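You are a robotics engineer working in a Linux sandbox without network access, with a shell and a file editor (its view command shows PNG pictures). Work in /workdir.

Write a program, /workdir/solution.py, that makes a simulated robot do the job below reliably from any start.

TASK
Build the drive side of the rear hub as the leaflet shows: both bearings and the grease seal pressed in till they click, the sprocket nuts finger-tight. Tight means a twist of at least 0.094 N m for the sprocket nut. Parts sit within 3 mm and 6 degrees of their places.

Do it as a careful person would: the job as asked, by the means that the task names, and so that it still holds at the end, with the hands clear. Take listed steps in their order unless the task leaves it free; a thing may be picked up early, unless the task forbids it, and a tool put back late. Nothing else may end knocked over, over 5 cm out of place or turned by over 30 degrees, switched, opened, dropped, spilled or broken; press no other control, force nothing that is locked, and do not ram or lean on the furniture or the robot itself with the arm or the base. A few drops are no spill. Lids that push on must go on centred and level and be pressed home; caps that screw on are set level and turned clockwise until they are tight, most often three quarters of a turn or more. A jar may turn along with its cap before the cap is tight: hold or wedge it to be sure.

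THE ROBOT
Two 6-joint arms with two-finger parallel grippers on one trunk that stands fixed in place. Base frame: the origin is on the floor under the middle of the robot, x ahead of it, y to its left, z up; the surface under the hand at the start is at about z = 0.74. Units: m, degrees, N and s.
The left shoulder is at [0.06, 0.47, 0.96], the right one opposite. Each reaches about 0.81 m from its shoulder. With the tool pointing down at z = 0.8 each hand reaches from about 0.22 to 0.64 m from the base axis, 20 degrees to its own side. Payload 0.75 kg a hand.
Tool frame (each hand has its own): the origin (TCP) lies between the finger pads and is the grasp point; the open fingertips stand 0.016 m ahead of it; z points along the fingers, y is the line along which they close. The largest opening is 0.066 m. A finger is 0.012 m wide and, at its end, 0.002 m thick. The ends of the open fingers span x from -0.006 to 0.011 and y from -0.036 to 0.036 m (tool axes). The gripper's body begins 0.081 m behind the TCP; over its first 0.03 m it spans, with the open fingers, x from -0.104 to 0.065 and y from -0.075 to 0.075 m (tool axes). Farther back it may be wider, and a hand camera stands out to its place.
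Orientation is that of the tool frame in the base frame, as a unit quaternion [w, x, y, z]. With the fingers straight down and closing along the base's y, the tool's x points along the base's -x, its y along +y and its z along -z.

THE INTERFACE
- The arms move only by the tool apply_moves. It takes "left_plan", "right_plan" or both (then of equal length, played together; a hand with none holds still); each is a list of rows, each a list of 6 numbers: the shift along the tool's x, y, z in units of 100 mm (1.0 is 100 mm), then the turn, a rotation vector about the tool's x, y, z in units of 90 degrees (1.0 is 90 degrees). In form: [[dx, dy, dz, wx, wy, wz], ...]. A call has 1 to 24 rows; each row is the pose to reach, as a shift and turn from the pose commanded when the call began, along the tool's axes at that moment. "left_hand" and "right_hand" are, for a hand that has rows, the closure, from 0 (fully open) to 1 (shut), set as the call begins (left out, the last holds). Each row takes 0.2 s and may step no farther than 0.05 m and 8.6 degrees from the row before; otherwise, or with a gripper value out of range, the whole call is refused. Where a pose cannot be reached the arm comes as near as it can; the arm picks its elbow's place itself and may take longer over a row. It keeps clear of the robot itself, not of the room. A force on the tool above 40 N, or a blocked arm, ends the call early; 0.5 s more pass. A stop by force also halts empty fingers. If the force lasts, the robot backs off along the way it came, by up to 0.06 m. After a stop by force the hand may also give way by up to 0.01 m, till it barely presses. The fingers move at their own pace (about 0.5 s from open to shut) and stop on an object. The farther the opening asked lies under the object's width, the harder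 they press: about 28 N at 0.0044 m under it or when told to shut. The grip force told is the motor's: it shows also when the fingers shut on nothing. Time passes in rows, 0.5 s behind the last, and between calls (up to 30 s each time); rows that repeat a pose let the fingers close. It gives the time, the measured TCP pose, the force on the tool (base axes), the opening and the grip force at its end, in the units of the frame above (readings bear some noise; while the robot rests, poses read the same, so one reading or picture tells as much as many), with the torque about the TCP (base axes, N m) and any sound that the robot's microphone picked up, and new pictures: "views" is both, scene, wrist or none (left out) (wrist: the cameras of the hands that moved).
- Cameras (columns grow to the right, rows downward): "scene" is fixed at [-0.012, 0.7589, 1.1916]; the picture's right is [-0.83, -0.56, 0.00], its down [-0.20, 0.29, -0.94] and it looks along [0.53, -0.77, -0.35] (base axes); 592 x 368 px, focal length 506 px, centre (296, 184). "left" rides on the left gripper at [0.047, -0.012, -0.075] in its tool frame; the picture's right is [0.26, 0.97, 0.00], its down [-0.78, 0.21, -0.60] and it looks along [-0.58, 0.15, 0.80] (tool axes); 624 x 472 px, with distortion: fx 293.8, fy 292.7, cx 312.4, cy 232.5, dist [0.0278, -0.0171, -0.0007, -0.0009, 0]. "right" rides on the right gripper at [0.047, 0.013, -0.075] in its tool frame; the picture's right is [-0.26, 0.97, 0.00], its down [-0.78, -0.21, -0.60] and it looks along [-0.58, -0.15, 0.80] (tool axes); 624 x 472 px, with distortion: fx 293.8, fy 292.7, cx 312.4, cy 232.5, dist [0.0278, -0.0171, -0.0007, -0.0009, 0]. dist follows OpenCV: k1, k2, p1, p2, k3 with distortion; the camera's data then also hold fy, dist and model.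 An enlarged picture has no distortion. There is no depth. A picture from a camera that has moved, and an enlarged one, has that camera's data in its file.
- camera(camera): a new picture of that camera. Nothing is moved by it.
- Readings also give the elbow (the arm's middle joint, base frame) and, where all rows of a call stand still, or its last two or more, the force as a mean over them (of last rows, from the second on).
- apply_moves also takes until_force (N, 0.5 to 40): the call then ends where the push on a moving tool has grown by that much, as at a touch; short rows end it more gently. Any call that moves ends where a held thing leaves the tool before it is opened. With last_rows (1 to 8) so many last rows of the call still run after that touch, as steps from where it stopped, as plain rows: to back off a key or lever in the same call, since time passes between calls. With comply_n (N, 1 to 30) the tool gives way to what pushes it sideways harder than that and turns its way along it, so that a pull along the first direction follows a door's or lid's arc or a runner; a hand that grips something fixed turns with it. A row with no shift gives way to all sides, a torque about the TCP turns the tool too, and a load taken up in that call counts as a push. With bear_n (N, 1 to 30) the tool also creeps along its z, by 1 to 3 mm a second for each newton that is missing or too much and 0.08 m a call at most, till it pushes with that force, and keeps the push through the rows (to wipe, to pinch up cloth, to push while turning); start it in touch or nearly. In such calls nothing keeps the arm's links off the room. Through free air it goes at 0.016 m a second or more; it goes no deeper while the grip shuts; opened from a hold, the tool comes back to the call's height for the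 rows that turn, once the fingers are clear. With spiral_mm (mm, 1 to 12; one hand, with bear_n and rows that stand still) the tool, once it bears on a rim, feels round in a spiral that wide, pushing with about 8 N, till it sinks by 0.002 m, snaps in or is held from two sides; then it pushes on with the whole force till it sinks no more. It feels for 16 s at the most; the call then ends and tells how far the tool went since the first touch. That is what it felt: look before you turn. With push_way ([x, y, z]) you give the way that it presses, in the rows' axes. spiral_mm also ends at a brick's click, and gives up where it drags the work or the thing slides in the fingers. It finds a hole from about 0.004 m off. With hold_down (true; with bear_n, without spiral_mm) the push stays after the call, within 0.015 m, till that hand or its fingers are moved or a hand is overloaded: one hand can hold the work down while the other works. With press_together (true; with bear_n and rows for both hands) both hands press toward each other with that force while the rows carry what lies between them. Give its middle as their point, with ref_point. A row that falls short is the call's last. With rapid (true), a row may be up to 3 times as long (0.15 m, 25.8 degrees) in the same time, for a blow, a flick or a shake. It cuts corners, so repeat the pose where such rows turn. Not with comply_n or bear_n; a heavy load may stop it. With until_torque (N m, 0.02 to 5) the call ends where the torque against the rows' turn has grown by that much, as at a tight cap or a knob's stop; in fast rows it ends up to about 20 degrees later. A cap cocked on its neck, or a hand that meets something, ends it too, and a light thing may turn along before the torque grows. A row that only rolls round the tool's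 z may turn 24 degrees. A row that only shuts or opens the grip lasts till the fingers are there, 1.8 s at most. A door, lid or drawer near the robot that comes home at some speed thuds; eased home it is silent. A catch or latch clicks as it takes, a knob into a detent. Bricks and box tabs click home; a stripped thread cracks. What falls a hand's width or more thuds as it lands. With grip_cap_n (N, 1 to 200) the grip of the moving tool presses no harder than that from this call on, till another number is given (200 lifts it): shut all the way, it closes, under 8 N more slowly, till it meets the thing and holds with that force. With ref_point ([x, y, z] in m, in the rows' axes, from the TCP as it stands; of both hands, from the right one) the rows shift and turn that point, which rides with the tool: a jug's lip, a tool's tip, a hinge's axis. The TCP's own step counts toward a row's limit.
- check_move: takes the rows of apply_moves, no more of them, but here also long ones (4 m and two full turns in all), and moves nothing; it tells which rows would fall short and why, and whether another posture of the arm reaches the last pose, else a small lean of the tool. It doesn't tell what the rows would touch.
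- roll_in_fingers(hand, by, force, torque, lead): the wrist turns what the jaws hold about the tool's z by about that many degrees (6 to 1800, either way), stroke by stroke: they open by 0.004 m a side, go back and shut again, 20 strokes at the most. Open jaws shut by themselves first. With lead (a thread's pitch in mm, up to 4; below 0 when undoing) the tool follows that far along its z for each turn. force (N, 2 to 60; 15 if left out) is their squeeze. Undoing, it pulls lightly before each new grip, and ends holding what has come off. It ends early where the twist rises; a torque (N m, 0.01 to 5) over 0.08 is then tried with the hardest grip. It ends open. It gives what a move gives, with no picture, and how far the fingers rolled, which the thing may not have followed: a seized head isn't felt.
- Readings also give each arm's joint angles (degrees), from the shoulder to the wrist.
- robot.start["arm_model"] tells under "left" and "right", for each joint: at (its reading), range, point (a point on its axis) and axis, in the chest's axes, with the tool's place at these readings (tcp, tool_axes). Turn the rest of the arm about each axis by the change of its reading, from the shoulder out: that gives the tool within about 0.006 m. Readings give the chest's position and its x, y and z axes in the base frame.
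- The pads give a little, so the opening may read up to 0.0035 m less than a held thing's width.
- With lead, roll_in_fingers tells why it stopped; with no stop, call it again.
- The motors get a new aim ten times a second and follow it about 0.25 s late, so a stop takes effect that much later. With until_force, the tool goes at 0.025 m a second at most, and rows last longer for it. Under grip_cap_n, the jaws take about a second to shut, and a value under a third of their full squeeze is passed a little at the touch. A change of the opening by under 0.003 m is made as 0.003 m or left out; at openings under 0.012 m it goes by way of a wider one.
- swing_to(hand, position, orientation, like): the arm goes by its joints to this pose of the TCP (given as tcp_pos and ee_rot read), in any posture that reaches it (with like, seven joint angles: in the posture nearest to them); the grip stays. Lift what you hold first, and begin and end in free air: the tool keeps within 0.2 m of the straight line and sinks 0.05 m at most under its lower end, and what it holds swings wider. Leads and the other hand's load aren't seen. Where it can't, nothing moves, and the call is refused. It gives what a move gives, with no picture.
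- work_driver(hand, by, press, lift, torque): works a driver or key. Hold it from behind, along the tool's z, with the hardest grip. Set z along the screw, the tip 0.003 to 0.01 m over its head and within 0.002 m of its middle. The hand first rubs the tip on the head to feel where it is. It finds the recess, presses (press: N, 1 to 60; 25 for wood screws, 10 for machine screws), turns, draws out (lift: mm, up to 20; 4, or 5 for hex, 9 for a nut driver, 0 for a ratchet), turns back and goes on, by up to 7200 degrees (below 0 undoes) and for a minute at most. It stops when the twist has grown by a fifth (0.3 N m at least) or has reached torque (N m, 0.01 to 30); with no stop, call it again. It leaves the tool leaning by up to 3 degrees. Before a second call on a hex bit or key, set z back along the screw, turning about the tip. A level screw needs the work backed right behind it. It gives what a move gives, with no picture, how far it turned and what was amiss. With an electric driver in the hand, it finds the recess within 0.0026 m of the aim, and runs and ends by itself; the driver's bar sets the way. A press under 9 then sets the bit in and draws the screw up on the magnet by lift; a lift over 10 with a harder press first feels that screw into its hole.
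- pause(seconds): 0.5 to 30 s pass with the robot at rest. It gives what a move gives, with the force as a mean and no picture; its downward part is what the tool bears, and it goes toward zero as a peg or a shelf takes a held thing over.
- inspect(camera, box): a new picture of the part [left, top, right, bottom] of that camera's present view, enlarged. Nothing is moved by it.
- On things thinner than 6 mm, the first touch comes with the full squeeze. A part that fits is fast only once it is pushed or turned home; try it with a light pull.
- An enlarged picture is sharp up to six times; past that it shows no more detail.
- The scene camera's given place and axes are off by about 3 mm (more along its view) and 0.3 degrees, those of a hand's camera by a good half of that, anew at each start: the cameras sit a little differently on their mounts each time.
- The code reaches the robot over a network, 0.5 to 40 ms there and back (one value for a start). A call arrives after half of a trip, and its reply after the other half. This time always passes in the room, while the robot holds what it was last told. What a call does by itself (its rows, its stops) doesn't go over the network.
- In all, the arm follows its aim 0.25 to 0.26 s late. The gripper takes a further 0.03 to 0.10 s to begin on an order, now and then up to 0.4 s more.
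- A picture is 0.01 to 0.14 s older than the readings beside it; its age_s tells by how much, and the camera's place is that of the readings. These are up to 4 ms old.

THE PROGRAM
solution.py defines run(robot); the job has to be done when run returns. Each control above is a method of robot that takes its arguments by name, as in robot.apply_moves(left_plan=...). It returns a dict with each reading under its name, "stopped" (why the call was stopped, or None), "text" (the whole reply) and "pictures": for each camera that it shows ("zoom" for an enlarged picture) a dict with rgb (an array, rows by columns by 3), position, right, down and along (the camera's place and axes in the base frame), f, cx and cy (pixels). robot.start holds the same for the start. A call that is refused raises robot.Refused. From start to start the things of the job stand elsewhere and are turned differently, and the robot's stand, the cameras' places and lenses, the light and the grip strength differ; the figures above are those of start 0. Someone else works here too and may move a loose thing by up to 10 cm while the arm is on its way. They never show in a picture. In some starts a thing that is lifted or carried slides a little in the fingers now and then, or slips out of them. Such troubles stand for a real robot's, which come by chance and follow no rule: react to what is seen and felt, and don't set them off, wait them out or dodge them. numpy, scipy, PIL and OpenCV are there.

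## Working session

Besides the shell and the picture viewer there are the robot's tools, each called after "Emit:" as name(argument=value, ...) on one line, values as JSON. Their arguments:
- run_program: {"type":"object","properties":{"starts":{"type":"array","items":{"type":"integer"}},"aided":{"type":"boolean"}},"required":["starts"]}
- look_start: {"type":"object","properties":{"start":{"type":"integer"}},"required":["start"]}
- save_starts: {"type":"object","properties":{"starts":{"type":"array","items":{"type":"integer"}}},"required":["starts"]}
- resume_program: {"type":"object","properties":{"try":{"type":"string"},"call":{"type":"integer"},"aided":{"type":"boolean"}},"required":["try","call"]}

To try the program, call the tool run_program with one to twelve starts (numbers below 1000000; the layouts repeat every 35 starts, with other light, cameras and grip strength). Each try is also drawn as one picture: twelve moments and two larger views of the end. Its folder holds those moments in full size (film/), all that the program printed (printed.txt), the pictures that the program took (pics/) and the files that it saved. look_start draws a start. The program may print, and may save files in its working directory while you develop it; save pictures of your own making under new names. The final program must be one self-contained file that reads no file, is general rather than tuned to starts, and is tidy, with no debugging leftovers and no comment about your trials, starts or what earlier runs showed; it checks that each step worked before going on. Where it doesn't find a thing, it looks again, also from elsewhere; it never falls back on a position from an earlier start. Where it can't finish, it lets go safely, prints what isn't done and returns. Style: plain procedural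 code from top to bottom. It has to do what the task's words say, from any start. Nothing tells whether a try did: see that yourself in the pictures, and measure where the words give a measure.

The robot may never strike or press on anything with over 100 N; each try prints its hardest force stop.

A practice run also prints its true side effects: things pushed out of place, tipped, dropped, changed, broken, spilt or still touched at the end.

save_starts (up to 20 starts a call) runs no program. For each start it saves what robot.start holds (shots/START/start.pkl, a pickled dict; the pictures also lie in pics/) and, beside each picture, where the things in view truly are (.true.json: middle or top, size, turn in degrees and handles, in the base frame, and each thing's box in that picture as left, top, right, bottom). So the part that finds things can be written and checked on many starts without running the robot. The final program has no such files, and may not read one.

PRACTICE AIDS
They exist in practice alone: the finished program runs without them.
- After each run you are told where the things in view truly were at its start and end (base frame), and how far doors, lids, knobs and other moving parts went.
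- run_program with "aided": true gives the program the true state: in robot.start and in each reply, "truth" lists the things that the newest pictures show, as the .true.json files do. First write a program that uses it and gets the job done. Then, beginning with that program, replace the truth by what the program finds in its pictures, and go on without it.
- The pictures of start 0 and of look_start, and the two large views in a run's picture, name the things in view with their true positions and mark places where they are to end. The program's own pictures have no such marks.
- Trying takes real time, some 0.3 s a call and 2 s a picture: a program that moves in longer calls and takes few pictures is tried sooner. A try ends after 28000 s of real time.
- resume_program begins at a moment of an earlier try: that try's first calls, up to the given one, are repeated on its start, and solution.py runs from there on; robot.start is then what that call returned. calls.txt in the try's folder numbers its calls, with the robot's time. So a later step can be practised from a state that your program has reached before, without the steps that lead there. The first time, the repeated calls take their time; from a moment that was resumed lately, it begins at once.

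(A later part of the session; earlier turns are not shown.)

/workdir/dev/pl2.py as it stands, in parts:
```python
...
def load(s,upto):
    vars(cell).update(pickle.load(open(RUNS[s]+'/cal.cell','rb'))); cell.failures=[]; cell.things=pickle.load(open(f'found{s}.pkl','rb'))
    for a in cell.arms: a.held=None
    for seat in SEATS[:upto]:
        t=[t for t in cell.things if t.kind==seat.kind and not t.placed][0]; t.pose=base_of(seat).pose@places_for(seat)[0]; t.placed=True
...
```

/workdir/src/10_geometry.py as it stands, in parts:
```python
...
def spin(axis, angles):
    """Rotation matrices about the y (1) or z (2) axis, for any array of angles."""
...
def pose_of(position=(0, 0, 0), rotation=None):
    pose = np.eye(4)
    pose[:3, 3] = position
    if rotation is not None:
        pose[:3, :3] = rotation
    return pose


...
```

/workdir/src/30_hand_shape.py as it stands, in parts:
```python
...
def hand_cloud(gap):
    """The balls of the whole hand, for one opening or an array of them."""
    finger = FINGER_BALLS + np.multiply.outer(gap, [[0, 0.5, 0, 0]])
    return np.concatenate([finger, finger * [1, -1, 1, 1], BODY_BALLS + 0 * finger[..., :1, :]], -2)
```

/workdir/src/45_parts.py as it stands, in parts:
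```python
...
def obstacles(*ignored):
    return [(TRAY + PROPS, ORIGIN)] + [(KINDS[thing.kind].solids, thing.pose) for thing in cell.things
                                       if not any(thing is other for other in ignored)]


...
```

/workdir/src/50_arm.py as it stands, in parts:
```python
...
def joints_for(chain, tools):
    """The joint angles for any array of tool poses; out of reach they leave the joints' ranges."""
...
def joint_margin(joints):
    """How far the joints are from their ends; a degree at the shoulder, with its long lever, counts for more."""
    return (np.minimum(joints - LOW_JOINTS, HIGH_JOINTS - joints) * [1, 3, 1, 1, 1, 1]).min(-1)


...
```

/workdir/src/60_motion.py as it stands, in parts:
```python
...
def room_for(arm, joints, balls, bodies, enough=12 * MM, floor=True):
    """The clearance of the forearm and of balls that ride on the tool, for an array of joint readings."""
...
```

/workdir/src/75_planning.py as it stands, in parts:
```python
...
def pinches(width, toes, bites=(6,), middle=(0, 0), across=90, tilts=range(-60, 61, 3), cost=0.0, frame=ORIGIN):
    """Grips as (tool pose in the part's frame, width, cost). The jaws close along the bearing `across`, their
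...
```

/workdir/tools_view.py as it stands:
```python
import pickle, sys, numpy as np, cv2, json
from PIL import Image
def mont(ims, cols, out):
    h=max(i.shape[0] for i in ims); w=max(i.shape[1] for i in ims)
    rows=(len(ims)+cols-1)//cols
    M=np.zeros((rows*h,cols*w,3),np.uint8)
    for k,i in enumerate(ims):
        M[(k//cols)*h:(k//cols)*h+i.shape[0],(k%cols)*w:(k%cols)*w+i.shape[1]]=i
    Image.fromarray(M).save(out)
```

```bash
cd /workdir; cat src/80_handling.py
```

```text
# ---------------------------------------------------------------- picking up and setting down

def hover_over(arm, tool, balls, heights):
    """Joint readings for the lowest clear pose above a pose of the tool."""
    joints = np.array([within_reach(arm, shifted(tool, way_up(tool) * height)) for height in heights])
    room = room_for(arm, joints, balls, obstacles(arm.held), 8 * MM)
    return joints[room.argmax()]


def see_resting(arm, thing):
    """Measure from close by where a part lies. Tells whether it is still there."""
    kind, middle = KINDS[thing.kind], middle_of(thing.kind, thing.pose)
    view = look(arm, middle, kind.reach + 9 * MM)
    tilt = 1 if abs(thing.pose[2, 2]) > 0.99 else 3
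    firm = firmness(np.array([3, 3, 2]) * MM, np.array([tilt, tilt, 5]) * DEG, pivot=middle - thing.pose[:3, 3])
    found = fit(view, kind.solids, thing.pose, firm, obstacles(thing), search=view.focal[0] * 0.04,
                reaches=(10, 6, 4, 3))
    if found.share > 0.5:
        sunk = UP * (middle - middle_of(thing.kind, found.pose))[2]
        thing.pose, arm.true.shoulder = shifted(found.pose, sunk), arm.true.shoulder + sunk
    return found.share > 0.5


def holds(arm):
    return arm.gap > max(arm.width - 9 * MM, 1.5 * MM)


def see_held(arm):
    """Measure how the part lies in the hand, in which it may have swung. Tells whether it is still there. The O-ring
    rolls between the pads instead, and as easily back, so its roll is left out."""
    if not holds(arm):
        return False
    name, kind = arm.held.kind, KINDS[arm.held.kind]
    view = look(arm, middle_of(name, tool_of(arm) @ arm.grasp), kind.reach + (11 if name == "O-ring" else 5) * MM)
    pinch, best, squash = TIP - UP * 4 * MM, None, np.eye(4)
    axis, doubts, enough = ([0.6, 0, 0], [6, 5, 2], 0.88) if name == "O-ring" else ([0, 1, 0], [1.5, 5, 1.5], 0.72)
    if name == "seal":
        squash[:3, :3] -= (arm.width - arm.gap) / (2 * kind.radius) * np.outer(arm.grasp[1, :3], arm.grasp[1, :3])

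    def swung(grasp, angle):
        return pose_of(pinch, turn(angle * np.array(axis))) @ pose_of(-pinch) @ grasp

    for swing in np.array([0, 10, -10, 22, -22, 36, -36]) * DEG:
        pose = view.tool @ swung(arm.grasp, swing)
        firm = firmness(np.array([2, 0.5, 2]) * MM, np.array(doubts) * DEG, view.tool[:3, :3],
                        carry(view.tool, pinch) - pose[:3, 3])
        found = fit(view, kind.solids, pose @ squash, firm, search=view.focal[0] * 0.035, reaches=(12, 7, 4, 3))
        best = found if best is None or found.share > best.share + 0.03 else best
        if best.share > enough:
            break
    if best.share > 0.55:
        grasp = inverse(view.tool) @ best.pose @ np.linalg.inv(squash)
        arm.grasp = swung(grasp, step_between(grasp, arm.grasp)[3] / axis[0]) if axis[0] else grasp
    return best.share > 0.55


def pick_up(arm, thing, grasp, width, aside=0.0):
    """Take a part and lift it. The hand may come down so far aside that one finger sweeps the part to its middle."""
    offset, opening = pose_of((0, aside, 0)), width + SLACK + 2 * abs(aside)
    take_turn(arm)
    goal = hover_over(arm, thing.pose @ grasp @ offset, hand_cloud(WIDEST), np.array([35, 50, 70, 90, 120]) * MM)
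    if not (travel(arm, goal, **open_to(arm, WIDEST)) and see_resting(arm, thing)):
        return False
    tool = thing.pose @ grasp @ offset
    grip(arm, opening)
    near = shifted(tool, way_up(tool) * 12 * MM)
    slide(arm, near)
    settle(arm, near, aside=1.2 * MM, along=4 * MM)
    slide(arm, shifted(tool, UP * 1 * MM), pace=5 * MM)
    settle(arm, tool, aside=1.2 * MM, along=0.8 * MM)
    if thing.kind == "O-ring":
        slide(arm, tool @ pose_of(UP * 4.5 * MM), pace=2 * MM, free=False)
    grip(arm, 0, {"O-ring": 9, "seal": 7}.get(thing.kind, 200))
    arm.width = width
    if not holds(arm) or arm.gap > width + 3 * MM:
        grip(arm, opening)
        slide(arm, shifted(tool, way_up(tool) * 40 * MM))
        return False
    arm.held, arm.grasp = thing, inverse(tool_of(arm)) @ thing.pose
    arm.grasp[1, 3], thing.taken_at, cell.mishaps, cell.clicks = inverse(grasp)[1, 3], tool, [], 0
    if way_out(thing).any():
        slide(arm, shifted(tool_of(arm), way_out(thing) + UP * 0.5 * MM), pace=4 * MM, free=False)
    slide(arm, shifted(tool_of(arm), UP * 30 * MM), pace=8 * MM)
    return see_held(arm)


def register(arm, base, point):
    """Shift the arm's frame so that a point of the hub or the carrier is where it is known to be, and note how
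    that body is turned."""
    kind = KINDS[base.kind]
    view = look(arm, carry(base.pose, UP * 0.6 * kind.height), 80 * MM)
    if arm.held:
        arm.held.pose = view.tool @ arm.grasp
    firm = firmness(3 * MM, np.array([0.3, 0.3, 1.5]) * DEG, pivot=point - base.pose[:3, 3])
    found = fit(view, kind.solids, base.pose, firm, obstacles(base), search=view.focal[0] * 0.035, reaches=(7, 4, 3))
    if found.share > 0.5:
        turned = turn_vector(found.pose[:3, :3] @ base.pose[:3, :3].T)[2]
        spot = carry(inverse(base.pose), point)
        base.pose = nudged(base.pose, np.r_[np.zeros(5), turned])
        arm.true.shoulder = arm.true.shoulder + carry(base.pose, spot) - carry(found.pose, spot)
    return found.share > 0.5


def bearing_load(arm, point, force):
    """The joint torques that press a point of the hand straight down."""
    return -force * jacobian(arm.true, arm.joints, carry(tool_of(arm), point))[2]


def set_down(arm, base, place, seat, release):
    """Lower the held part toward its place on a base, work it in past the seat's entry with a twist, and let go
    `release` above that place. Tells whether it has left the hand there."""
    thing = arm.held
    foot = carry(inverse(place), np.r_[middle_of(thing.kind, place)[:2], carry(place, KINDS[thing.kind].skin)[:, 2].min()])

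    def spot():
        return carry(base.pose @ place, foot)

    def tool_for(rise, twist=0.0):
        at = spot() + UP * rise + lead
        return pose_of(at, spin(2, twist)) @ pose_of(-spot()) @ base.pose @ place @ inverse(arm.grasp)

    def off_now():
        return carry(tool_of(arm) @ arm.grasp, foot) - spot()

    def hover(rise, aside, along):
        settle(arm, tool_for(rise), carry(arm.grasp, foot), aside, along)

    def work_down(rise, rows, force):
        rises = np.linspace(off_now()[2], rise, rows + 1)[1:]
        twists = seat.twist * np.sin(np.arange(1, rows + 1) * 60 * DEG)
        follow(arm, [within_reach(arm, tool_for(*row)) for row in zip(rises, twists)], free=False,
               load=bearing_load(arm, carry(arm.grasp, foot), force))

    def fits_in_hand():
        """Whether the part, as it now lies in the hand, can still be brought to its seat."""
        joints = joints_for(arm.true, tool_for(entry if seat.loose else entry - 0.6 * depth))[None]
        return joint_margin(joints)[0] > -1 * DEG and room_for(arm, joints, hand_cloud(arm.gap), obstacles(thing))[0] > -3 * MM

    over, entry, lead = seat.over - spot()[2], seat.entry - spot()[2], np.zeros(3)
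    depth = min(entry - release, 6 * MM)
    if not travel(arm, within_reach(arm, tool_for(over + 16 * MM))):
        return False
    hover(max(off_now()[2], over + 8 * MM), 1.5 * MM, 4 * MM)
    for attempt in range(8):
        register(arm, base, spot() + UP * entry)
        if not see_held(arm) or not fits_in_hand():
            break
        if off_now()[2] > entry + 20 * MM:
            hover(over + 6 * MM, 1 * MM, 3 * MM)
            slide(arm, tool_for(entry + 8 * MM), pace=5 * MM)
            register(arm, base, spot() + UP * entry)
        hover(entry + 2.3 * MM, 0.5 * MM, 1.3 * MM)
        slide(arm, tool_for(entry - 1.2 * MM), pace=1.5 * MM, free=False)
        landed = off_now()
        lead = 0.7 * lead - 0.4 * landed * [1, 1, 0] if attempt % 2 else lead
        for force in (1.0, 2.5):
            if off_now()[2] > entry - 0.7 * depth:
                work_down(max(min(off_now()[2], entry) - 1 * MM, entry - depth), 12, force)
        see_held(arm)
        print('   in', np.round((landed - UP * entry) / MM, 1), np.round((off_now() - UP * entry) / MM, 1), round(depth / MM, 1))  #D
        if holds(arm) and (off_now()[2] < entry - 0.6 * depth or np.hypot(*off_now()[:2]) < seat.loose):
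            lead = np.zeros(3)
            for force in (0.0, 2.0):
                if off_now()[2] > release + 3 * MM:
                    work_down(release + 1 * MM, 6 * math.ceil((off_now()[2] - release) / (14 * MM)), force)
            print('   rise', round(off_now()[2] / MM, 1), round(release / MM, 1))  #D
            let_go(arm, base.pose @ place)
            return True
        slide(arm, tool_for(entry + 6 * MM), pace=4 * MM, free=False)
    cell.mishaps.append(spot())
    slide(arm, shifted(tool_of(arm), UP * max(0.0, over + 15 * MM - off_now()[2])), pace=6 * MM, free=False)
    if not holds(arm):
        let_go(arm, base.pose @ place)
    return arm.held is None


def on_ground(arm, tool):
    """A pose of the tool, lowered until the held part or the hand touches what is under it."""
    balls = moving_balls(arm)
    points = carry(tool, balls[:, :3])
    return shifted(tool, -UP * (points[:, 2] - balls[:, 3] - ground_under(points)).min())


def put_on_tray(arm, tool):
    """Set the held part down on the tray from about this pose of the tool."""
    if travel(arm, within_reach(arm, shifted(on_ground(arm, tool), UP * 25 * MM))) and holds(arm):
        see_held(arm)
        tool = on_ground(arm, tool)
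        slide(arm, shifted(tool, UP * 8 * MM), pace=6 * MM)
        settle(arm, shifted(tool, UP * 6 * MM), aside=2 * MM, along=2 * MM)
        slide(arm, shifted(tool, -UP * 2 * MM), pace=2 * MM, free=False)
        follow(arm, [arm.joints], free=False)
    let_go(arm, tool_of(arm) @ arm.grasp, way_up(tool))


def put_away(arm):
    """Set the held part down on a free spot, tilted as it is now or as it was taken."""
    thing = arm.held
    if not holds(arm):
        cell.mishaps.append(carry(tool_of(arm), TIP))
        return let_go(arm, thing.taken_at @ arm.grasp)
    spots, yaws = free_spots(thing, 8), spin(2, np.arange(0, 360, 20) * DEG)
    for held in (tool_of(arm), thing.taken_at):
        held = shifted(held, -middle_of(thing.kind, held @ arm.grasp))
        tools = np.array([shifted(on_ground(arm, pose_of(spot, yaw) @ held), UP * 6 * MM) for spot in spots for yaw in yaws])
        cost = posture_cost(arm, tools, arm.width)
        goal = first_clear(arm, joints_for(arm.true, tools)[cost < 9], cost[cost < 9], 4 * MM)
        if goal is not None:
            return put_on_tray(arm, tool_of(arm, goal))
    return put_on_tray(arm, thing.taken_at)


def plan_fetch(thing):
    """A rough grip, as pick_up takes it, on a part that none of its proper grips reaches; or None."""
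    points, grips = carry(thing.pose, KINDS[thing.kind].skin), []
    frame = inverse(thing.pose) @ pose_of(np.r_[middle_of(thing.kind, thing.pose)[:2], points[:, 2].min()])
    for across in range(0, 360, 6):
        rough = pinches(np.ptp(points @ heading(across * DEG)) / MM, (2, 6), (3,), across=across,
                        tilts=range(0, 55, 4), frame=frame)
        grips += [(grasp, width, aside, cost + 50 * abs(aside)) for grasp, width, cost in rough
                  for aside in np.array([0, -10, 10, -20, 20]) * MM if width + SLACK + 2 * abs(aside) <= WIDEST]
    if not grips:
        return None
    grasps, widths, asides, tolls = map(np.array, zip(*grips))
    tools = thing.pose @ grasps
    tools[:, :3, 3] += tools[:, :3, 1] * asides[:, None]
    choice = easiest_of(thing, tools, widths + SLACK + 2 * np.abs(asides), tolls, 4000)
    return choice and (choice[0], thing) + grips[choice[1]][:3]


def let_go(arm, pose, way=UP):
    arm.held.pose, arm.held = pose, None
    grip(arm, arm.width + SLACK)
    slide(arm, shifted(tool_of(arm), way * 45 * MM), pace=7 * MM)
    grip(arm, WIDEST)


def plan_press(thing, spots, level, gap):
    """The best arm, tool pose and leading corner for pushing one of some spots down to a level, with the fingertips
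    `gap` apart about it, and how far that is."""
    azimuth, tilt, roll = (grid.ravel() * DEG for grid in np.meshgrid(range(0, 360, 10), range(9, 58, 3), (0, 180)))
    tools = np.tile(np.eye(4), (len(tilt), 1, 1))
    tools[:, :3, :3] = spin(2, azimuth) @ spin(1, math.pi - tilt) @ spin(2, roll)
    toes = TOES[(tools[:, 2, :3] @ TOES.T).argmin(1)]
    for spot in spots:
        tools[:, :3, 3] = np.r_[spot[:2], level] - np.einsum("nij,nj->ni", tools[:, :3, :3], toes)
        choice = easiest_of(thing, tools, gap, 4 * np.sin(tilt) ** 2, 150)
        if choice:
            return choice[0], tools[choice[1]], toes[choice[1]], spot[2] - level
    return None


def press(base, plan, gap, forces):
    """Press as planned, harder and harder until something clicks. Returns the arm that did it."""
    arm, tool, toe, proud = plan
    point, clicks = carry(tool, toe), cell.clicks
    take_turn(arm)
    travel(arm, within_reach(arm, shifted(tool, UP * (proud + 40 * MM))), **open_to(arm, WIDEST))
    register(arm, base, point)
    grip(arm, gap)
    near = shifted(tool, UP * (proud + 6 * MM))
    slide(arm, shifted(near, UP * 10 * MM), pace=8 * MM)
    settle(arm, near, toe, aside=0.8 * MM, along=3 * MM)
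    slide(arm, shifted(near, -UP * 7 * MM), pace=3 * MM, free=False)
    for force in forces:
        for _ in range(6):
            height = carry(tool_of(arm), toe)[2]
            joints = within_reach(arm, shifted(tool, UP * max(height - point[2] - 0.5 * MM, -1 * MM)))
            went = follow(arm, [joints], free=False, load=bearing_load(arm, toe, force))
            if not went or not point[2] + 1 * MM < carry(tool_of(arm), toe)[2] < height - 1 * MM:
                break
        if cell.clicks > clicks or not went:
            break
    print('   pressed', force, np.round(miss_of(arm, tool, toe) / np.r_[[MM] * 3, [DEG] * 3], 1))  #D
    follow(arm, [arm.joints], free=False)
    slide(arm, shifted(tool, UP * (proud + 45 * MM)), pace=8 * MM)
    grip(arm, WIDEST)
    return arm


def see_placed(arm, thing, base, place, seat):
    """Find a part at or over its place. Tells whether it was seen."""
    kind, goal = KINDS[thing.kind], base.pose @ place
    register(arm, base, middle_of(thing.kind, goal))
    goal, screens = base.pose @ place, obstacles(thing)
    middle = middle_of(thing.kind, goal)

    def firm_for(pose):
        return firmness(2 * MM, np.array([5, 5, 3]) * DEG, pivot=middle_of(thing.kind, pose) - pose[:3, 3])

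    view = look(arm, middle, kind.reach + 12 * MM)
    found = fit(view, kind.solids, goal, firm_for(goal), screens, view.focal[0] * 0.015, (7, 4, 3))
    if found.share < 0.75:
        highest = seat.entry + kind.height / 2 - middle[2]
        view = look(arm, middle + UP * highest / 2, kind.reach + highest / 2 + 8 * MM)
        leans = [np.zeros(3)] + [heading(k * 45 * DEG) * tilt * DEG for k in range(8) for tilt in (11, 24)]
        yaws = spin(2, np.arange(0, 60 if thing.kind == "nut" else 1, 15) * DEG)
        poses = [pose_of(middle + UP * rise, turn(lean) @ yaw) @ pose_of(-middle) @ goal
                 for rise in np.arange(0, highest + 3 * MM, 4 * MM) for lean in leans for yaw in yaws]
        found = max(found, best_fit(view, kind.solids, poses, firm_for, screens, view.focal[0] * 0.03),
                    key=lambda each: each.share)
    if found.share > 0.55:
        thing.pose = found.pose
    print('   seen', thing.kind, round(found.share, 2), found.count, np.round(step_between(goal, found.pose) / np.r_[[MM] * 3, [DEG] * 3], 1))  #D
    return found.share > 0.55


def push_home(arm, thing, base, place, seat):
    """Look at a part that was let go, and push down what stands up until it lies in its place. A press fit must
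    also have clicked since the part was taken."""
    kind = KINDS[thing.kind]
    for attempt in range(8):
        if not see_placed(arm, thing, base, place, seat) and not (
                look_down_on(arm, (base.pose @ place)[:3, 3], 0.17) and see_placed(arm, thing, base, place, seat)):
            find_again(thing)
            return False
        goal, middle = base.pose @ place, middle_of(thing.kind, thing.pose)
        spots, level = carry(thing.pose, kind.spots), goal[2, 3] + kind.spots[0, 2]
        aside, top = np.hypot(*(middle - middle_of(thing.kind, goal))[:2]), spots[:, 2].max()
        if top < level + seat.proud and aside < 2.5 * MM and (cell.clicks or not seat.press):
            return True
        if attempt == 7 or aside > 9 * MM:
            return False
        if seat.press and aside < 2.5 * MM and angle_between(thing.pose[:3, 2], UP) < (4 if attempt % 2 else 7) * DEG:
            plan = plan_press(thing, [np.r_[goal[:2, 3], top]], level, seat.press)
            gap, forces = seat.press, range(8, 29, 4)
        else:
            highest = spots[np.argsort(-spots[:, 2])[:len(spots) // 2]]
            plans = (plan_press(thing, highest, max(level, top - depth * MM), 0.0) for depth in (30, 8, 4, 2))
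            plan = next((plan for plan in plans if plan), None)
            gap, forces = 0.0, (4, 7 + 2 * attempt)
        if plan is None:
            return top < level + seat.proud + 1.5 * MM and aside < 2.5 * MM and not seat.press
        arm = press(base, plan, gap, forces)
```

```bash
cd /workdir; cat src/90_job.py; cat dev/dv.py dev/tp.py dev/ed.py dev/pl2.py dev/pl4.py
```

```text
# ---------------------------------------------------------------- the job, as the leaflet shows it

def seat_of(kind, base, height, over, entry, drop, twist=7.0, proud=2.5, press=None, loose=0.0):
    """Heights are in mm over the tray: of the part's foot at its place, of what it passes over on its way there, and
    of the entry at which it starts to fit closely. It is let go up to `drop` above its place, and a soft part
    already at the entry if it is centred within `loose`."""
    return SimpleNamespace(kind=kind, base=base, height=height * MM, over=over * MM, entry=entry * MM, drop=drop * MM,
                           twist=twist * DEG, proud=proud * MM, press=press, loose=loose * MM)


CARRIER_HEIGHT = 68.8
SEATS = ([seat_of("tube", "hub", 26.5, 129, 129, 36, proud=6),
          seat_of("hub bearing", "hub", 74, 129, 129, 14, proud=3, press=27 * MM)]
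         + [seat_of("rubber", "hub", 61, 84, 84, 16, twist=2)] * 4
         + [seat_of("O-ring", "hub", 80, 129, 88, 8, twist=0, proud=1.5, loose=1.2),
            seat_of("sleeve", "hub", 86, 129, 129, 4),
            seat_of("carrier", "hub", CARRIER_HEIGHT, 129, 81, 2, twist=2),
            seat_of("carrier bearing", "carrier", 88.5, 129, 107.5, 21, proud=3, press=24 * MM),
            seat_of("seal", "carrier", 100.5, 129, 107.5, 9, proud=3, press=32 * MM, loose=0.5),
            seat_of("collar", "hub", 100.5, 129, 129, 8),
            seat_of("sprocket", "carrier", 90.4, 129, 108.8, 20, twist=1.5)]
         + [seat_of("nut", "carrier", 96.4 + THREAD / MM, 108.8, 108.8, 2)] * 4)


def base_of(seat):
    return next(thing for thing in cell.things if thing.kind == seat.base and thing.placed)


def places_for(seat):
    """The free places for a part, in the frame of its base."""
    base = base_of(seat)
    height = seat.height - (CARRIER_HEIGHT * MM if seat.base == "carrier" else 0.0)
    radius = {"rubber": 44 * MM, "nut": 50 * MM}.get(seat.kind, 0.0)
    count = 4 if radius else 2 if seat.kind == "sprocket" else 1
    places = [pose_of(radius * heading(k * 90 * DEG) + UP * height, spin(2, k * 90 * DEG)) for k in range(count)]
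    if seat.kind == "nut":
        places = [place @ pose_of(rotation=spin(2, yaw * DEG)) for place in places for yaw in range(0, 60, 15)]
    taken = [thing.pose[:2, 3] for thing in cell.things if thing.placed and thing.kind == seat.kind]
    return [place for place in places if all(np.hypot(*((base.pose @ place)[:2, 3] - at)) > 15 * MM for at in taken)]


def goals_for(thing, seat):
    """The sites at which a part may be let go. A rubber may go in outer side up, which brings its pocket in reach."""
    base, goals = base_of(seat), []
    for place in places_for(seat):
        for roll, rise in ((0, 0), (8, 15), (15, 19), (22, 23), (29, 28), (35, 31)) if seat.kind == "rubber" else ((0, 0),):
            edge = np.array([14 * MM, 0, 0])
            pose = base.pose @ place @ pose_of(edge + UP * rise * MM, spin(1, -roll * DEG)) @ pose_of(-edge)
            climb = seat.over + 20 * MM - pose[2, 3]
            goals.append(site_of(thing, pose, 6 * MM if roll else seat.drop, roll / 8, place, climb))
    return goals


def way_for(thing, seat, by_tray):
    """The moves that bring a part to its seat, if need be by way of the tray, and their cost. A rubber that has
    fallen over is first set on its edge, from where it drops back."""
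    goals, falls = goals_for(thing, seat), falls_of(thing) if by_tray else ()
    if thing.kind == "rubber" and len(falls) > 1:
        goals, falls = tray_sites(thing, falls[-2] - 38), falls[-1:]
    relays = [site for fall in falls for site in tray_sites(thing, fall)]
    return cheapest_way(thing, site_of(thing, thing.pose), goals, relays)


def loose_parts(seat):
    return [thing for thing in cell.things if thing.kind == seat.kind and not thing.placed]


def next_move(seat):
    """The loose part to take for a seat and the move to make with it, which is None if no grip will do."""
    for by_tray, limit in ((False, REGRIP + 4), (True, np.inf)):
        ways = [(*way_for(thing, seat, by_tray), thing) for thing in loose_parts(seat)]
        moves, cost, thing = min(ways, key=lambda way: way[1])
        if cost < limit:
            return thing, moves[0]
    return thing, None


def move_part(thing, seat, move):
    """Make a move with a part. Returns its place if it was let go at its seat."""
    kind, base = KINDS[thing.kind], base_of(seat)
    side, number, here, there = move
    arm, before, after = cell.arms[side], here.cost[side, :, number].argmin(), there.cost[side, :, number].argmin()
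    goal, grasp = there.pose @ kind.turns[after], kind.grips[number]
    print('==', thing.kind, arm.hand, np.round(thing.pose[:3, 3] / MM), 't', round(angle_between(thing.pose[:3, 2], UP) / DEG), '->', np.round(goal[:3, 3] / MM), 't', round(angle_between(there.pose[:3, 2], UP) / DEG), 'cost', round(here.cost[side, before, number], 1), round(there.cost[side, after, number], 1), 'tilt', round(angle_between((thing.pose @ kind.turns[before] @ grasp)[:3, 2], -UP) / DEG), round(angle_between((goal @ grasp)[:3, 2], -UP) / DEG), 'w', kind.widths[number] / MM, 'rise', round(there.rise[side, after, number] / MM))  #D
    thing.pose = thing.pose @ kind.turns[before]
    pick = thing.pose @ grasp
    if not pick_up(arm, thing, grasp, kind.widths[number]):
        print('   PICK FAILED', round(arm.gap / MM, 1), bool(arm.held))  #D
        cell.failures.append(pick)
    elif there.place is None:
        put_on_tray(arm, goal @ grasp)
    elif set_down(arm, base, inverse(base.pose) @ goal, seat, there.rise[side, after, number] - 1.5 * MM):
        return there.place
    else:
        print('   SET DOWN FAILED', round(arm.gap / MM, 1))  #D
        cell.failures.append(goal @ grasp)
    return None


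def free_part(thing, seat):
    """Deal with a part that no proper grip reaches. Returns its place if it lies at its seat; if not, it is taken
    anyhow."""
    for place in places_for(seat):
        off = middle_of(thing.kind, thing.pose) - middle_of(thing.kind, base_of(seat).pose @ place)
        if np.hypot(*off[:2]) < 6 * MM and look_down_on(arm_for(thing.pose[:3, 3]), thing.pose[:3, 3], 0.17):
            return place
    plan = plan_fetch(thing)
    print('== fetch', thing.kind, np.round(thing.pose[:3, 3] / MM), plan and (plan[0].hand, plan[3:]))  #D
    if plan:
        cell.failures.append(thing.pose @ plan[2] @ pose_of((0, plan[4], 0)))
        pick_up(*plan)
    return None


def fit_part(seat):
    """Bring a part to its seat and make it fast there. Tells whether that was seen to have worked."""
    base = base_of(seat)
    for _ in range(12):
        if not loose_parts(seat):
            search_again([seat.kind], [np.zeros(3)])
        if not loose_parts(seat):
            break
        thing, move = next_move(seat)
        place = move_part(thing, seat, move) if move else free_part(thing, seat)
        arm = next((arm for arm in cell.arms if not arm.parked), cell.arms[0])
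        if arm.held:
            put_away(arm)
        if place is None:
            find_again(thing)
        elif push_home(arm, thing, base, place, seat):
            thing.placed, thing.pose = True, thing.pose if seat.kind == "carrier" else base.pose @ place
            return seat.kind != "nut" or any(screw_down(thing, base, place[:3, 3] - UP * THREAD) for _ in range(3))
        else:  #D
            print('   NOT HOME')  #D
    return False


def take_stock():
    """Find the hub with both arms, learn their errors from it, and find the parts. Tells whether the hub showed."""
    for arm in cell.arms:
        park(arm)
    for arm in cell.arms:
        if not (find_hub(arm) and calibrate(arm) or find_hub(arm) and calibrate(arm)):
            return False
    search(CIRCLES, [np.array([-0.03, y, 0]) for y in (-0.23, 0.23)], 1)
    search(KINDS, PATCHES, 1)
    search_again(KINDS, [np.zeros(3)])
    return True


def run(robot):
    set_up(robot)
    prepare_grips()
    left = list(SEATS)
    try:
        if take_stock():
            while left and fit_part(left[0]):
                left.pop(0)
    except (robot.Refused, ValueError, IndexError, cv2.error) as trouble:
        print("Stopped by:", trouble)
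        import traceback; traceback.print_exc(file=__import__('sys').stdout)  #D
    for arm in cell.arms:
        if arm.held:
            put_away(arm)
        if not arm.parked:
            park(arm)
    print("Not done: " + ", ".join(seat.kind for seat in left) if left else "The drive side of the hub is built.")
"""dev helpers: load the src modules into one namespace, draw overlays"""
import sys, glob, pickle, os, time, json
sys.path.insert(0,'/workdir'); sys.path.insert(0,'/workdir/dev')
from PIL import Image
from tools_view import mont
for _f in sorted(glob.glob('/workdir/src/*.py')):
    exec(compile(open(_f).read(),_f,'exec'),globals())
np.set_printoptions(precision=4, suppress=True, linewidth=200, legacy='1.25')
def loadv(path):
    d=pickle.load(open(path+'.pkl','rb')); p=dict(d['pic']); p['rgb']=np.array(Image.open(path+'.png').convert('RGB'))
    v=view_of(p); v.state=d['state']; v.truth=d.get('truth'); return v
def overlay(view,items,scale=1,crop=None,gamma=0.8,dot=2):
    im=(255*(view.rgb/255.)**gamma).astype(np.uint8)
    o=np.zeros(2)
    if crop is not None:
        x0,y0,x1,y1=[int(c) for c in crop]; im=cv2.getRectSubPix(im,(x1-x0,y1-y0),((x0+x1-1)/2,(y0+y1-1)/2)); o=np.array([x0,y0])
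    im=cv2.resize(im,None,fx=scale,fy=scale,interpolation=cv2.INTER_CUBIC)
    cols=[(255,0,0),(0,255,0),(0,255,255),(255,0,255),(255,255,0)]
    for k,it in enumerate(items):
        pts,tan=outline(view,it[0],it[1],it[2] if len(it)>2 else (),most=3000)
        for u in pixels_of(view,carry(it[1],pts)):
            x,y=(u-o+0.5)*scale-0.5
            if 0<=x<im.shape[1]-1 and 0<=y<im.shape[0]-1: im[int(round(y)):int(round(y))+dot,int(round(x)):int(round(x))+dot]=cols[k%5]
    return im
def tcp_of(state,hand):
    q=state[hand+'_ee_rot']; return pose_of(state[hand+'_tcp_pos'],Rotation.from_quat([q[1],q[2],q[3],q[0]]).as_matrix())
def loadw(path,mask=True):
    d=pickle.load(open(path+'.pkl','rb')); rgb=np.array(Image.open(path+'.png').convert('RGB'))
    v=view_of(dict(rgb=rgb,right=[1,0,0],down=[0,1,0],along=[0,0,1],position=[0,0,0],f=1,cx=0,cy=0))
    for k,x in d.items(): setattr(v,k,x)
    if mask: mask_fingers(v,v.tool,v.gap)
    return v
def truth_of(start):
    T={}
    for c in ('scene','left','right'):
        for t in json.load(open(f'/workdir/shots/{start}/pics/000_{c}.true.json'))['things']: T[(t['name'],)+tuple(t['centre'])]=t
    return list(T.values())
from xl import *
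from ortho import RUNS
import dv
def things_from_truth(T,H):
    out=[]
    for t in T:
        k=NAMES[t['name']]; c=np.array(t['centre'])-H; tl=t['tilt']*DEG
        R=spin(1,tl*np.sign(c[0]) if t['tilt']<60 else tl)@spin(2,t['yaw']*DEG if KINDS[k].folds else 0)
        if k=='sprocket': R=np.eye(3)
        if k=='nut': R=R@spin(2,90*DEG)
        p=pose_of(c,R)@pose_of((0,0,-KINDS[k].height/2))
        if t['tilt']==0 and k not in('sprocket','O-ring'): p[2,3]=float(floor_under(p[:3,3]))
        out.append(SimpleNamespace(kind=k,pose=p,tilt=t['tilt'],placed=False))
    out.append(SimpleNamespace(kind='driver',pose=pose_of((-.14,.3,0)),tilt=0,placed=False))
    return out
STEPS=[('tube',27.5,40),('hub bearing',74,13),('rubber',61,14),('rubber',61,14),('rubber',61,14),('rubber',61,14),('O-ring',80,6),('sleeve',86,4),('carrier',68.8,2),('carrier bearing',88.5,20),('seal',100.5,8),('collar',100.5,8),('sprocket',90.4,17),('nut',106,0),('nut',106,0),('nut',106,0)]
def goals_for(kind,z):
    taken=[t.pose[:2,3] for t in cell.things if t.placed and t.kind==kind]
    if kind=='rubber': G=[pose_of(44*MM*heading(k*90*DEG)+UP*z*MM,spin(2,k*90*DEG)) for k in range(4)]
    elif kind=='nut': G=[pose_of(50*MM*heading(k*90*DEG)+UP*z*MM,spin(2,a*DEG)) for k in range(4) for a in (0,15,30,45)]
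    elif kind=='sprocket': G=[pose_of(UP*z*MM,spin(2,a*DEG)) for a in (0,90)]
    else: G=[pose_of(UP*z*MM)]
    return [g for g in G if all(np.linalg.norm(g[:2,3]-p)>.01 for p in taken)]
if __name__=='__main__':
  prepare_grips(); ONLY=os.environ.get('ONLY')
  for s in map(int,sys.argv[1:]):
    vars(cell).update(pickle.load(open(RUNS[s]+'/cal.cell','rb'))); T,H=pickle.load(open(RUNS[s]+'/truth.pkl','rb')); cell.things=things_from_truth(T,H)+[SimpleNamespace(kind='hub',pose=ORIGIN,placed=True)]; print('==',s,H[:2])
    for kind,z,drop in STEPS:
        th=[t for t in cell.things if t.kind==kind and not t.placed][0]; t0=time.time()
        if ONLY and kind not in ONLY.split(','): th.pose=goals_for(kind,z)[0]; th.placed=True; continue
        G=[site_of(th,g,drop*MM) for g in goals_for(kind,z)]; st=site_of(th,th.pose)
        mv,c=cheapest_way(th,st,G,[])
        if mv:
            side,g,a,b=mv[0]; K=KINDS[kind]; ta=a.cost[side,:,g].argmin(); tb=b.cost[side,:,g].argmin(); A=a.pose@K.turns[ta]@K.grips[g]; B=b.pose@K.turns[tb]@K.grips[g]
            print(f'{kind:16s} t{th.tilt:<3} {HANDS[side]:5s} cost {c-5:.1f} tilt {angle_between(A[:3,2],-UP)/DEG:.0f}/{angle_between(B[:3,2],-UP)/DEG:.0f} cam {B[2,0]:+.1f} rise {b.rise[side,tb,g]/MM:.0f} elbow {joints_for(cell.arms[side].true,A)[2]/DEG:.0f}/{joints_for(cell.arms[side].true,B)[2]/DEG:.0f} {time.time()-t0:.1f}s')
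            th.pose=b.pose
        else: print(f'{kind:16s} t{th.tilt:<3} NONE',np.round(th.pose[:3,3]/MM),[np.isfinite(x).sum() for x in st.cost],[sum(np.isfinite(g.cost[k]).sum() for g in G) for k in (0,1)],f'{time.time()-t0:.1f}s'); th.pose=G[0].pose
        th.placed=True
def sub(f,a,b):
    f=f if '/' in f or f.startswith('solution') else __import__('glob').glob(f'/workdir/src/{f}_*.py')[0]
    s=open(f).read(); assert s.count(a)==1,(f,a,s.count(a)); open(f,'w').write(s.replace(a,b))
from seq import *
from dv import *
prepare_grips()
def load(s,upto):
    vars(cell).update(pickle.load(open(RUNS[s]+'/cal.cell','rb'))); cell.failures=[]; cell.things=pickle.load(open(f'found{s}.pkl','rb'))
    for a in cell.arms: a.held=None
    for seat in SEATS[:upto]:
        t=[t for t in cell.things if t.kind==seat.kind and not t.placed][0]; t.pose=base_of(seat).pose@places_for(seat)[0]; t.placed=True
if __name__=='__main__':
  for s in (3,13,18):
    load(s,0); t=max([t for t in cell.things if t.kind=='rubber'],key=lambda t:t.pose[1,3]); print(s,r1(t.pose[:3,3]),'yaw',round(bearing_of(t.pose[:3,0])/DEG),'gap',r1(.3784-carry(t.pose,KINDS['rubber'].skin)[:,1].max()),[(o.kind,r1(o.pose[:3,3])) for o in cell.things if 0<np.linalg.norm(o.pose[:3,3]-t.pose[:3,3])<.09])
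  for s in (9,18):
   for upto in (0,13):
    load(s,upto); t=max([t for t in cell.things if t.kind=='nut'],key=lambda t:t.pose[0,3]); m=middle_of('nut',t.pose); print(s,upto,r1(m),'axis',round(bearing_of(t.pose[:3,2])/DEG),'x',round(bearing_of(t.pose[:3,0])/DEG))
    for arm in cell.arms:
        out=[]
        for across in range(0,180,10):
            G=pinches(15,(1.5,),(2.5,),across=across,tilts=range(-66,67,3),frame=pose_of(m*[1,1,0]+UP*TABLE)); T=np.array([g[0] for g in G])
            c=posture_cost(arm,T,.015); ok=np.isfinite(c)
            if ok.any():
                r=room_for(arm,joints_for(arm.true,T[ok]),hand_cloud(.023),obstacles(t)); tl=np.array([angle_between(x[:3,2],-UP)/DEG for x in T[ok]])
                out.append(f'{across}:{tl.min():.0f}-{tl.max():.0f} r{r.max()/MM:.0f}')
        print('  ',arm.hand,' '.join(out))
from pl2 import *
import dv
def eo(thing,tools,gaps,tolls,most):
    for arm in cell.arms:
        c=posture_cost(arm,tools,gaps); k=np.flatnonzero(np.isfinite(c)); print(arm.hand,len(k),len(tools))
        if not len(k): continue
        J=joints_for(arm.true,tools[k]); r=np.concatenate([room_for(arm,J[i],hand_cloud(gaps[k][i]),obstacles(thing)) for i in np.array_split(np.arange(len(k)),len(k)//50+1)])
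        for i in np.argsort(-r)[:8]:
            T=tools[k[i]]; B=hand_cloud(gaps[k[i]]); rr=[room_for(arm,J[i:i+1],B[j:j+1],obstacles(thing))[0] for j in range(len(B))]; j=np.argmin(rr)
            print('  room',r1(r[i]),'gap',r1(gaps[k[i]]),'az',round(bearing_of(T[:3,2])/DEG),'tilt',round(angle_between(T[:3,2],-UP)/DEG),np.round(J[i]/DEG).tolist(),'ball',r1(B[j]),r1(carry(T,B[j,:3])))
dv.easiest_of=eo
for s,upto in ((9,13),(9,8)):
    load(s,upto); t=max([t for t in cell.things if t.kind=='nut'],key=lambda t:t.pose[0,3]); dv.plan_fetch(t)
```

```bash
cd /workdir/dev; export OMP_NUM_THREADS=1; cat > pl5.py <<'EOF'
from pl2 import *
import dv
s=int(sys.argv[1]); load(s,13)
nut=[t for t in cell.things if t.kind=='nut'][0]; foot=np.array([50,0,96.4])*MM
print(cell.arms[0].true.lengths,[r1(a.true.shoulder) for a in cell.arms])
for arm in cell.arms:
  for roll in (0,1):
    print(arm.hand,'roll',roll)
    B=np.arange(-110,111,5)
    print('    ',''.join(f'{b:4d}' for b in B))
    for tilt in range(30,80,4):
        g=pinches(13,(3.5,),(4,),tilts=[tilt])[roll][0]
        T=np.array([pose_of(foot,spin(2,b*DEG))@g for b in B]); J=joints_for(arm.true,T); m=joint_margin(J)
        r=room_for(arm,J,hand_cloud(.021),obstacles(nut),.009)
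        print(f'{tilt:3d} ',''.join('   .' if mm<0 else f'{rr/MM:3.0f}'+('*' if mm<4*DEG else ' ') for mm,rr in zip(m,r)),'cam',round(g[2,0],1))
EOF
python3 pl5.py 5
```

```text
[0.3059 0.2999 0.1997] [[-519.6, 467.9, 211.1], [-519.5, -469.3, 212.4]]
left roll 0
     -110-105-100 -95 -90 -85 -80 -75 -70 -65 -60 -55 -50 -45 -40 -35 -30 -25 -20 -15 -10  -5   0   5  10  15  20  25  30  35  40  45  50  55  60  65  70  75  80  85  90  95 100 105 110
 30     .   .   .   .   .   .   .   .   .   .   .   .   .   .   .   .   .   .   .   .   .   .   .   .   .   .   .   .   .   .   .   .   .   .   .   .   .   .   .   .   .   .   .   .   . cam -0.5
 34     .   .   .   .   .   .   .   .   .   .   .   .   .   .   .   .   .   .   .   .   .   .   .   .   .   .   .   .   .   .   .   .   .   .   .   .   .   .   .   .   .   .   .   .   . cam -0.6
 38     .   .   .   .   .   .   .   .   .   .   .   .   .   .   .   .   .   .   .   .   .   .   .   .   .   .   .   .   .   .   .   .   .   .   .   .   .   .   .   .   .   .   .   .   . cam -0.6
 42     .   .   .   .   .   .   .   .   .   .   .   .   . -1* -3  -3* -0*   .   .   .   .   .   .   .   .   .   .   .   .   .   .   .   .   .   .   .   .   .   .   .   .   .   .   .   . cam -0.7
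 46     .   .   .   .   .   .   .   .   .   .  1*  1  -1  -1  -5  -5  -1  -1  -3    .   .   .   .   .   .   .   .   .   .   .   .   .   .   .   .   .   .   .   .   .   .   .   .   .   . cam -0.7
 50     .   .   .   .   .   .   .   .   .  0   0   0  -2  -2  -4  -5  -3  -1  -5  -5    .   .   .   .   .   .   .   .   .   .   .   .   .   .   .   .   .   .   .   .   .   .   .   .   . cam -0.8
 54     .   .   .   .   .   .   .   .  1   0  -1  -1  -2  -3  -4* -5  -3  -3  -4  -5  -3    .   .   .   .   .   .   .   .   .   .   .   .   .   .   .   .   .   .   .   .   .   .   .   . cam -0.8
 58     .   .   .   .   .   .   .  1* -0  -0  -1  -1  -2*   .   .   . -3* -3  -4  -5  -8  -8    .   .   .   .   .   .   .   .   .   .   .   .   .   .   .   .   .   .   .   .   .   .   . cam -0.8
 62     .   .   .   .   .   .   .  1  -1  -2  -2  -2    .   .   .   .   . -9* -9  -9  -9 -10    .   .   .   .   .   .   .   .   .   .   .   .   .   .   .   .   .   .   .   .   .   .   . cam -0.9
 66     .   .   .   .   .   .   . -3  -2  -3  -3  -4    .   .   .   .   .-17*-17 -17 -17 -17    .   .   .   .   .   .   .   .   .   .   .   .   .   .   .   .   .   .   .   .   .   .   . cam -0.9
 70     .   .   .   .   .   .   . -4  -2  -3  -4  -5  -8*   .   .   .-17*-17 -18 -19 -19 -19    .   .   .   .   .   .   .   .   .   .   .   .   .   .   .   .   .   .   .   .   .   .   . cam -0.9
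 74     .   .   .   .   .   .   . -4  -2  -4  -4  -5  -5  -9*   .-14*-17 -20 -20 -20 -20 -20    .   .   .   .   .   .   .   .   .   .   .   .   .   .   .   .   .   .   .   .   .   .   . cam -1.0
 78     .   .   .   .   .   .   . -3  -3  -4  -4  -4  -5  -9*   .   .-19 -20 -21 -20 -20 -19    .   .   .   .   .   .   .   .   .   .   .   .   .   .   .   .   .   .   .   .   .   .   . cam -1.0
left roll 1
     -110-105-100 -95 -90 -85 -80 -75 -70 -65 -60 -55 -50 -45 -40 -35 -30 -25 -20 -15 -10  -5   0   5  10  15  20  25  30  35  40  45  50  55  60  65  70  75  80  85  90  95 100 105 110
 30     .   .   .   .   .   .   .   .   .   .   .   .   .   .   .   .   .   .   .   .   .   .   .   .   .   .   .   .   .   .   .   .   .   .   .   .   .   .   .   .   .   .   .   .   . cam 0.5
 34     .   .   .   .   .   .   .   .   .   .   .   .   .   .   .   .   .   .   .   .   .   .   .   .   .   .   .   .   .   .   .   .   .   .   .   .   .   .   .   .   .   .   .   .   . cam 0.6
 38     .   .   .   .   .   .   .   .   .   .   .   .   .   .   .   .   .   .   .   .   .   .   .   .   .   .   .   .   .   .   .   .   .   .   .   .   .   .   .   .   .   .   .   .   . cam 0.6
 42     .   .   .   .   .   .   .   .   .   .   .  1* -1*   .   .   . -1  -1*   .   .   .   .   .   .   .   .   .   .   .   .   .   .   .   .   .   .   .   .   .   .   .   .   .   .   . cam 0.7
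 46     .   .   .   .   .   .   .   .   .   .  0   0  -1    .   .   . -2  -2  -4  -5*   .   .   .   .   .   .   .   .   .   .   .   .   .   .   .   .   .   .   .   .   .   .   .   .   . cam 0.7
 50     .   .   .   .   .   .   .   .   . -0  -1  -1  -1  -3*   . -4* -2  -4  -3  -4  -2*   .   .   .   .   .   .   .   .   .   .   .   .   .   .   .   .   .   .   .   .   .   .   .   . cam 0.8
 54     .   .   .   .   .   .   .   . -0  -0  -1  -1  -2  -3*   . -5* -2  -4  -5  -4  -2    .   .   .   .   .   .   .   .   .   .   .   .   .   .   .   .   .   .   .   .   .   .   .   . cam 0.8
 58     .   .   .   .   .   .   .  1  -1  -2  -2  -1  -2*   .   .   . -3* -4  -5  -5  -2  -2    .   .   .   .   .   .   .   .   .   .   .   .   .   .   .   .   .   .   .   .   .   .   . cam 0.8
 62     .   .   .   .   .   .   . -0  -2  -3  -3  -2    .   .   .   .   . -4* -5  -5  -4  -3    .   .   .   .   .   .   .   .   .   .   .   .   .   .   .   .   .   .   .   .   .   .   . cam 0.9
 66     .   .   .   .   .   .   . -4  -2  -3  -3  -4    .   .   .   .   . -4* -5  -5  -4  -4    .   .   .   .   .   .   .   .   .   .   .   .   .   .   .   .   .   .   .   .   .   .   . cam 0.9
 70     .   .   .   .   .   .   . -5  -2  -3  -4  -3  -3*   .   .   . -4* -4  -5  -5  -4  -5    .   .   .   .   .   .   .   .   .   .   .   .   .   .   .   .   .   .   .   .   .   .   . cam 0.9
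 74     .   .   .   .   .   .   . -4  -2  -4  -4  -4  -3  -4    . -5* -4  -5  -5  -5  -6  -5    .   .   .   .   .   .   .   .   .   .   .   .   .   .   .   .   .   .   .   .   .   .   . cam 1.0
 78     .   .   .   .   .   .   . -5  -5  -5  -5  -5  -6  -5*   . -6* -6  -7 -11  -8 -13  -9    .   .   .   .   .   .   .   .   .   .   .   .   .   .   .   .   .   .   .   .   .   .   . cam 1.0
right roll 0
     -110-105-100 -95 -90 -85 -80 -75 -70 -65 -60 -55 -50 -45 -40 -35 -30 -25 -20 -15 -10  -5   0   5  10  15  20  25  30  35  40  45  50  55  60  65  70  75  80  85  90  95 100 105 110
 30     .   .   .   .   .   .   .   .   .   .   .   .   .   .   .   .   .   .   .   .   .   .   .   .   .   .   .   .   .   .   .   .   .   .   .   .   .   .   .   .   .   .   .   .   . cam -0.5
 34     .   .   .   .   .   .   .   .   .   .   .   .   .   .   .   .   .   .   .   .   .   .   .   .   .   .   .   .   .   .   .   .   .   .   .   .   .   .   .   .   .   .   .   .   . cam -0.6
 38     .   .   .   .   .   .   .   .   .   .   .   .   .   .   .   .   .   .   .   .   .   .   .   .   .   .   .   .   .   .   .   .   .   .   .   .   .   .   .   .   .   .   .   .   . cam -0.6
 42     .   .   .   .   .   .   .   .   .   .   .   .   .   .   .   .   .   .   .   .   .   .   .   .   .   .   .   .   . -3* -3* -1*   .   .   .   .   .   .   .   .   .   .   .   .   . cam -0.7
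 46     .   .   .   .   .   .   .   .   .   .   .   .   .   .   .   .   .   .   .   .   .   .   .   .   .   . -3  -1  -1  -5  -5  -1  -1   1   1*   .   .   .   .   .   .   .   .   .   . cam -0.7
 50     .   .   .   .   .   .   .   .   .   .   .   .   .   .   .   .   .   .   .   .   .   .   .   .   . -5  -5  -1  -3  -5  -4  -2  -2   0   0   0    .   .   .   .   .   .   .   .   . cam -0.8
 54     .   .   .   .   .   .   .   .   .   .   .   .   .   .   .   .   .   .   .   .   .   .   .   . -3  -5  -4  -3  -3  -5  -4* -3  -2  -1  -1   0   1    .   .   .   .   .   .   .   . cam -0.8
 58     .   .   .   .   .   .   .   .   .   .   .   .   .   .   .   .   .   .   .   .   .   .   . -8  -8  -5  -4  -3  -3*   .   .   . -2* -1  -1  -0  -0    .   .   .   .   .   .   .   . cam -0.8
 62     .   .   .   .   .   .   .   .   .   .   .   .   .   .   .   .   .   .   .   .   .   .   .-10  -9  -9  -9  -9*   .   .   .   .   . -2  -2  -2  -1   1    .   .   .   .   .   .   . cam -0.9
 66     .   .   .   .   .   .   .   .   .   .   .   .   .   .   .   .   .   .   .   .   .   .   .-17 -17 -17 -17 -17*   .   .   .   .   . -4  -3  -3  -2  -3    .   .   .   .   .   .   . cam -0.9
 70     .   .   .   .   .   .   .   .   .   .   .   .   .   .   .   .   .   .   .   .   .   .   .-19 -19 -19 -18 -17 -17*   .   .   . -8* -5  -4  -3  -2  -4    .   .   .   .   .   .   . cam -0.9
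 74     .   .   .   .   .   .   .   .   .   .   .   .   .   .   .   .   .   .   .   .   .   .   .-20 -20 -20 -20 -20 -17 -14*   . -9* -5  -5  -4  -4  -2  -4    .   .   .   .   .   .   . cam -1.0
 78     .   .   .   .   .   .   .   .   .   .   .   .   .   .   .   .   .   .   .   .   .   .   .-19 -20 -20 -21 -20 -19 -16*   .   . -5  -4  -4  -4  -3  -3    .   .   .   .   .   .   . cam -1.0
right roll 1
     -110-105-100 -95 -90 -85 -80 -75 -70 -65 -60 -55 -50 -45 -40 -35 -30 -25 -20 -15 -10  -5   0   5  10  15  20  25  30  35  40  45  50  55  60  65  70  75  80  85  90  95 100 105 110
 30     .   .   .   .   .   .   .   .   .   .   .   .   .   .   .   .   .   .   .   .   .   .   .   .   .   .   .   .   .   .   .   .   .   .   .   .   .   .   .   .   .   .   .   .   . cam 0.5
 34     .   .   .   .   .   .   .   .   .   .   .   .   .   .   .   .   .   .   .   .   .   .   .   .   .   .   .   .   .   .   .   .   .   .   .   .   .   .   .   .   .   .   .   .   . cam 0.6
 38     .   .   .   .   .   .   .   .   .   .   .   .   .   .   .   .   .   .   .   .   .   .   .   .   .   .   .   .   .   .   .   .   .   .   .   .   .   .   .   .   .   .   .   .   . cam 0.6
 42     .   .   .   .   .   .   .   .   .   .   .   .   .   .   .   .   .   .   .   .   .   .   .   .   .   .   . -1*   .   .   . -2* -1    .   .   .   .   .   .   .   .   .   .   .   . cam 0.7
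 46     .   .   .   .   .   .   .   .   .   .   .   .   .   .   .   .   .   .   .   .   .   .   .   .   . -5* -4  -2  -2*   .   . -2* -1   0   0    .   .   .   .   .   .   .   .   .   . cam 0.7
 50     .   .   .   .   .   .   .   .   .   .   .   .   .   .   .   .   .   .   .   .   .   .   .   . -2* -4  -3  -4  -2    .   . -3  -1  -1  -1  -0    .   .   .   .   .   .   .   .   . cam 0.8
 54     .   .   .   .   .   .   .   .   .   .   .   .   .   .   .   .   .   .   .   .   .   .   .   . -2  -4  -5  -4  -2  -5*   . -3* -2  -1  -1  -0  -0    .   .   .   .   .   .   .   . cam 0.8
 58     .   .   .   .   .   .   .   .   .   .   .   .   .   .   .   .   .   .   .   .   .   .   . -2  -2  -5  -5  -4  -3*   .   .   . -2* -1  -2  -2  -1   1*   .   .   .   .   .   .   . cam 0.8
 62     .   .   .   .   .   .   .   .   .   .   .   .   .   .   .   .   .   .   .   .   .   .   . -3  -4  -5  -5  -4*   .   .   .   .   . -2  -3  -3  -2  -0    .   .   .   .   .   .   . cam 0.9
 66     .   .   .   .   .   .   .   .   .   .   .   .   .   .   .   .   .   .   .   .   .   .   . -4  -4  -5  -5  -4*   .   .   .   .   . -4  -3  -3  -2  -4    .   .   .   .   .   .   . cam 0.9
 70     .   .   .   .   .   .   .   .   .   .   .   .   .   .   .   .   .   .   .   .   .   .   . -5  -4  -5  -5  -4  -4*   .   .   . -3* -3  -4  -3  -2  -5    .   .   .   .   .   .   . cam 0.9
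 74     .   .   .   .   .   .   .   .   .   .   .   .   .   .   .   .   .   .   .   .   .   .   . -5  -6  -5  -5  -5  -4  -5*   . -4  -3  -4  -4  -4  -2  -4    .   .   .   .   .   .   . cam 1.0
 78     .   .   .   .   .   .   .   .   .   .   .   .   .   .   .   .   .   .   .   .   .   .   . -9 -13  -8 -11  -7  -6  -6*   . -5* -6  -5  -5  -5  -5  -5*   .   .   .   .   .   .   . cam 1.0
```

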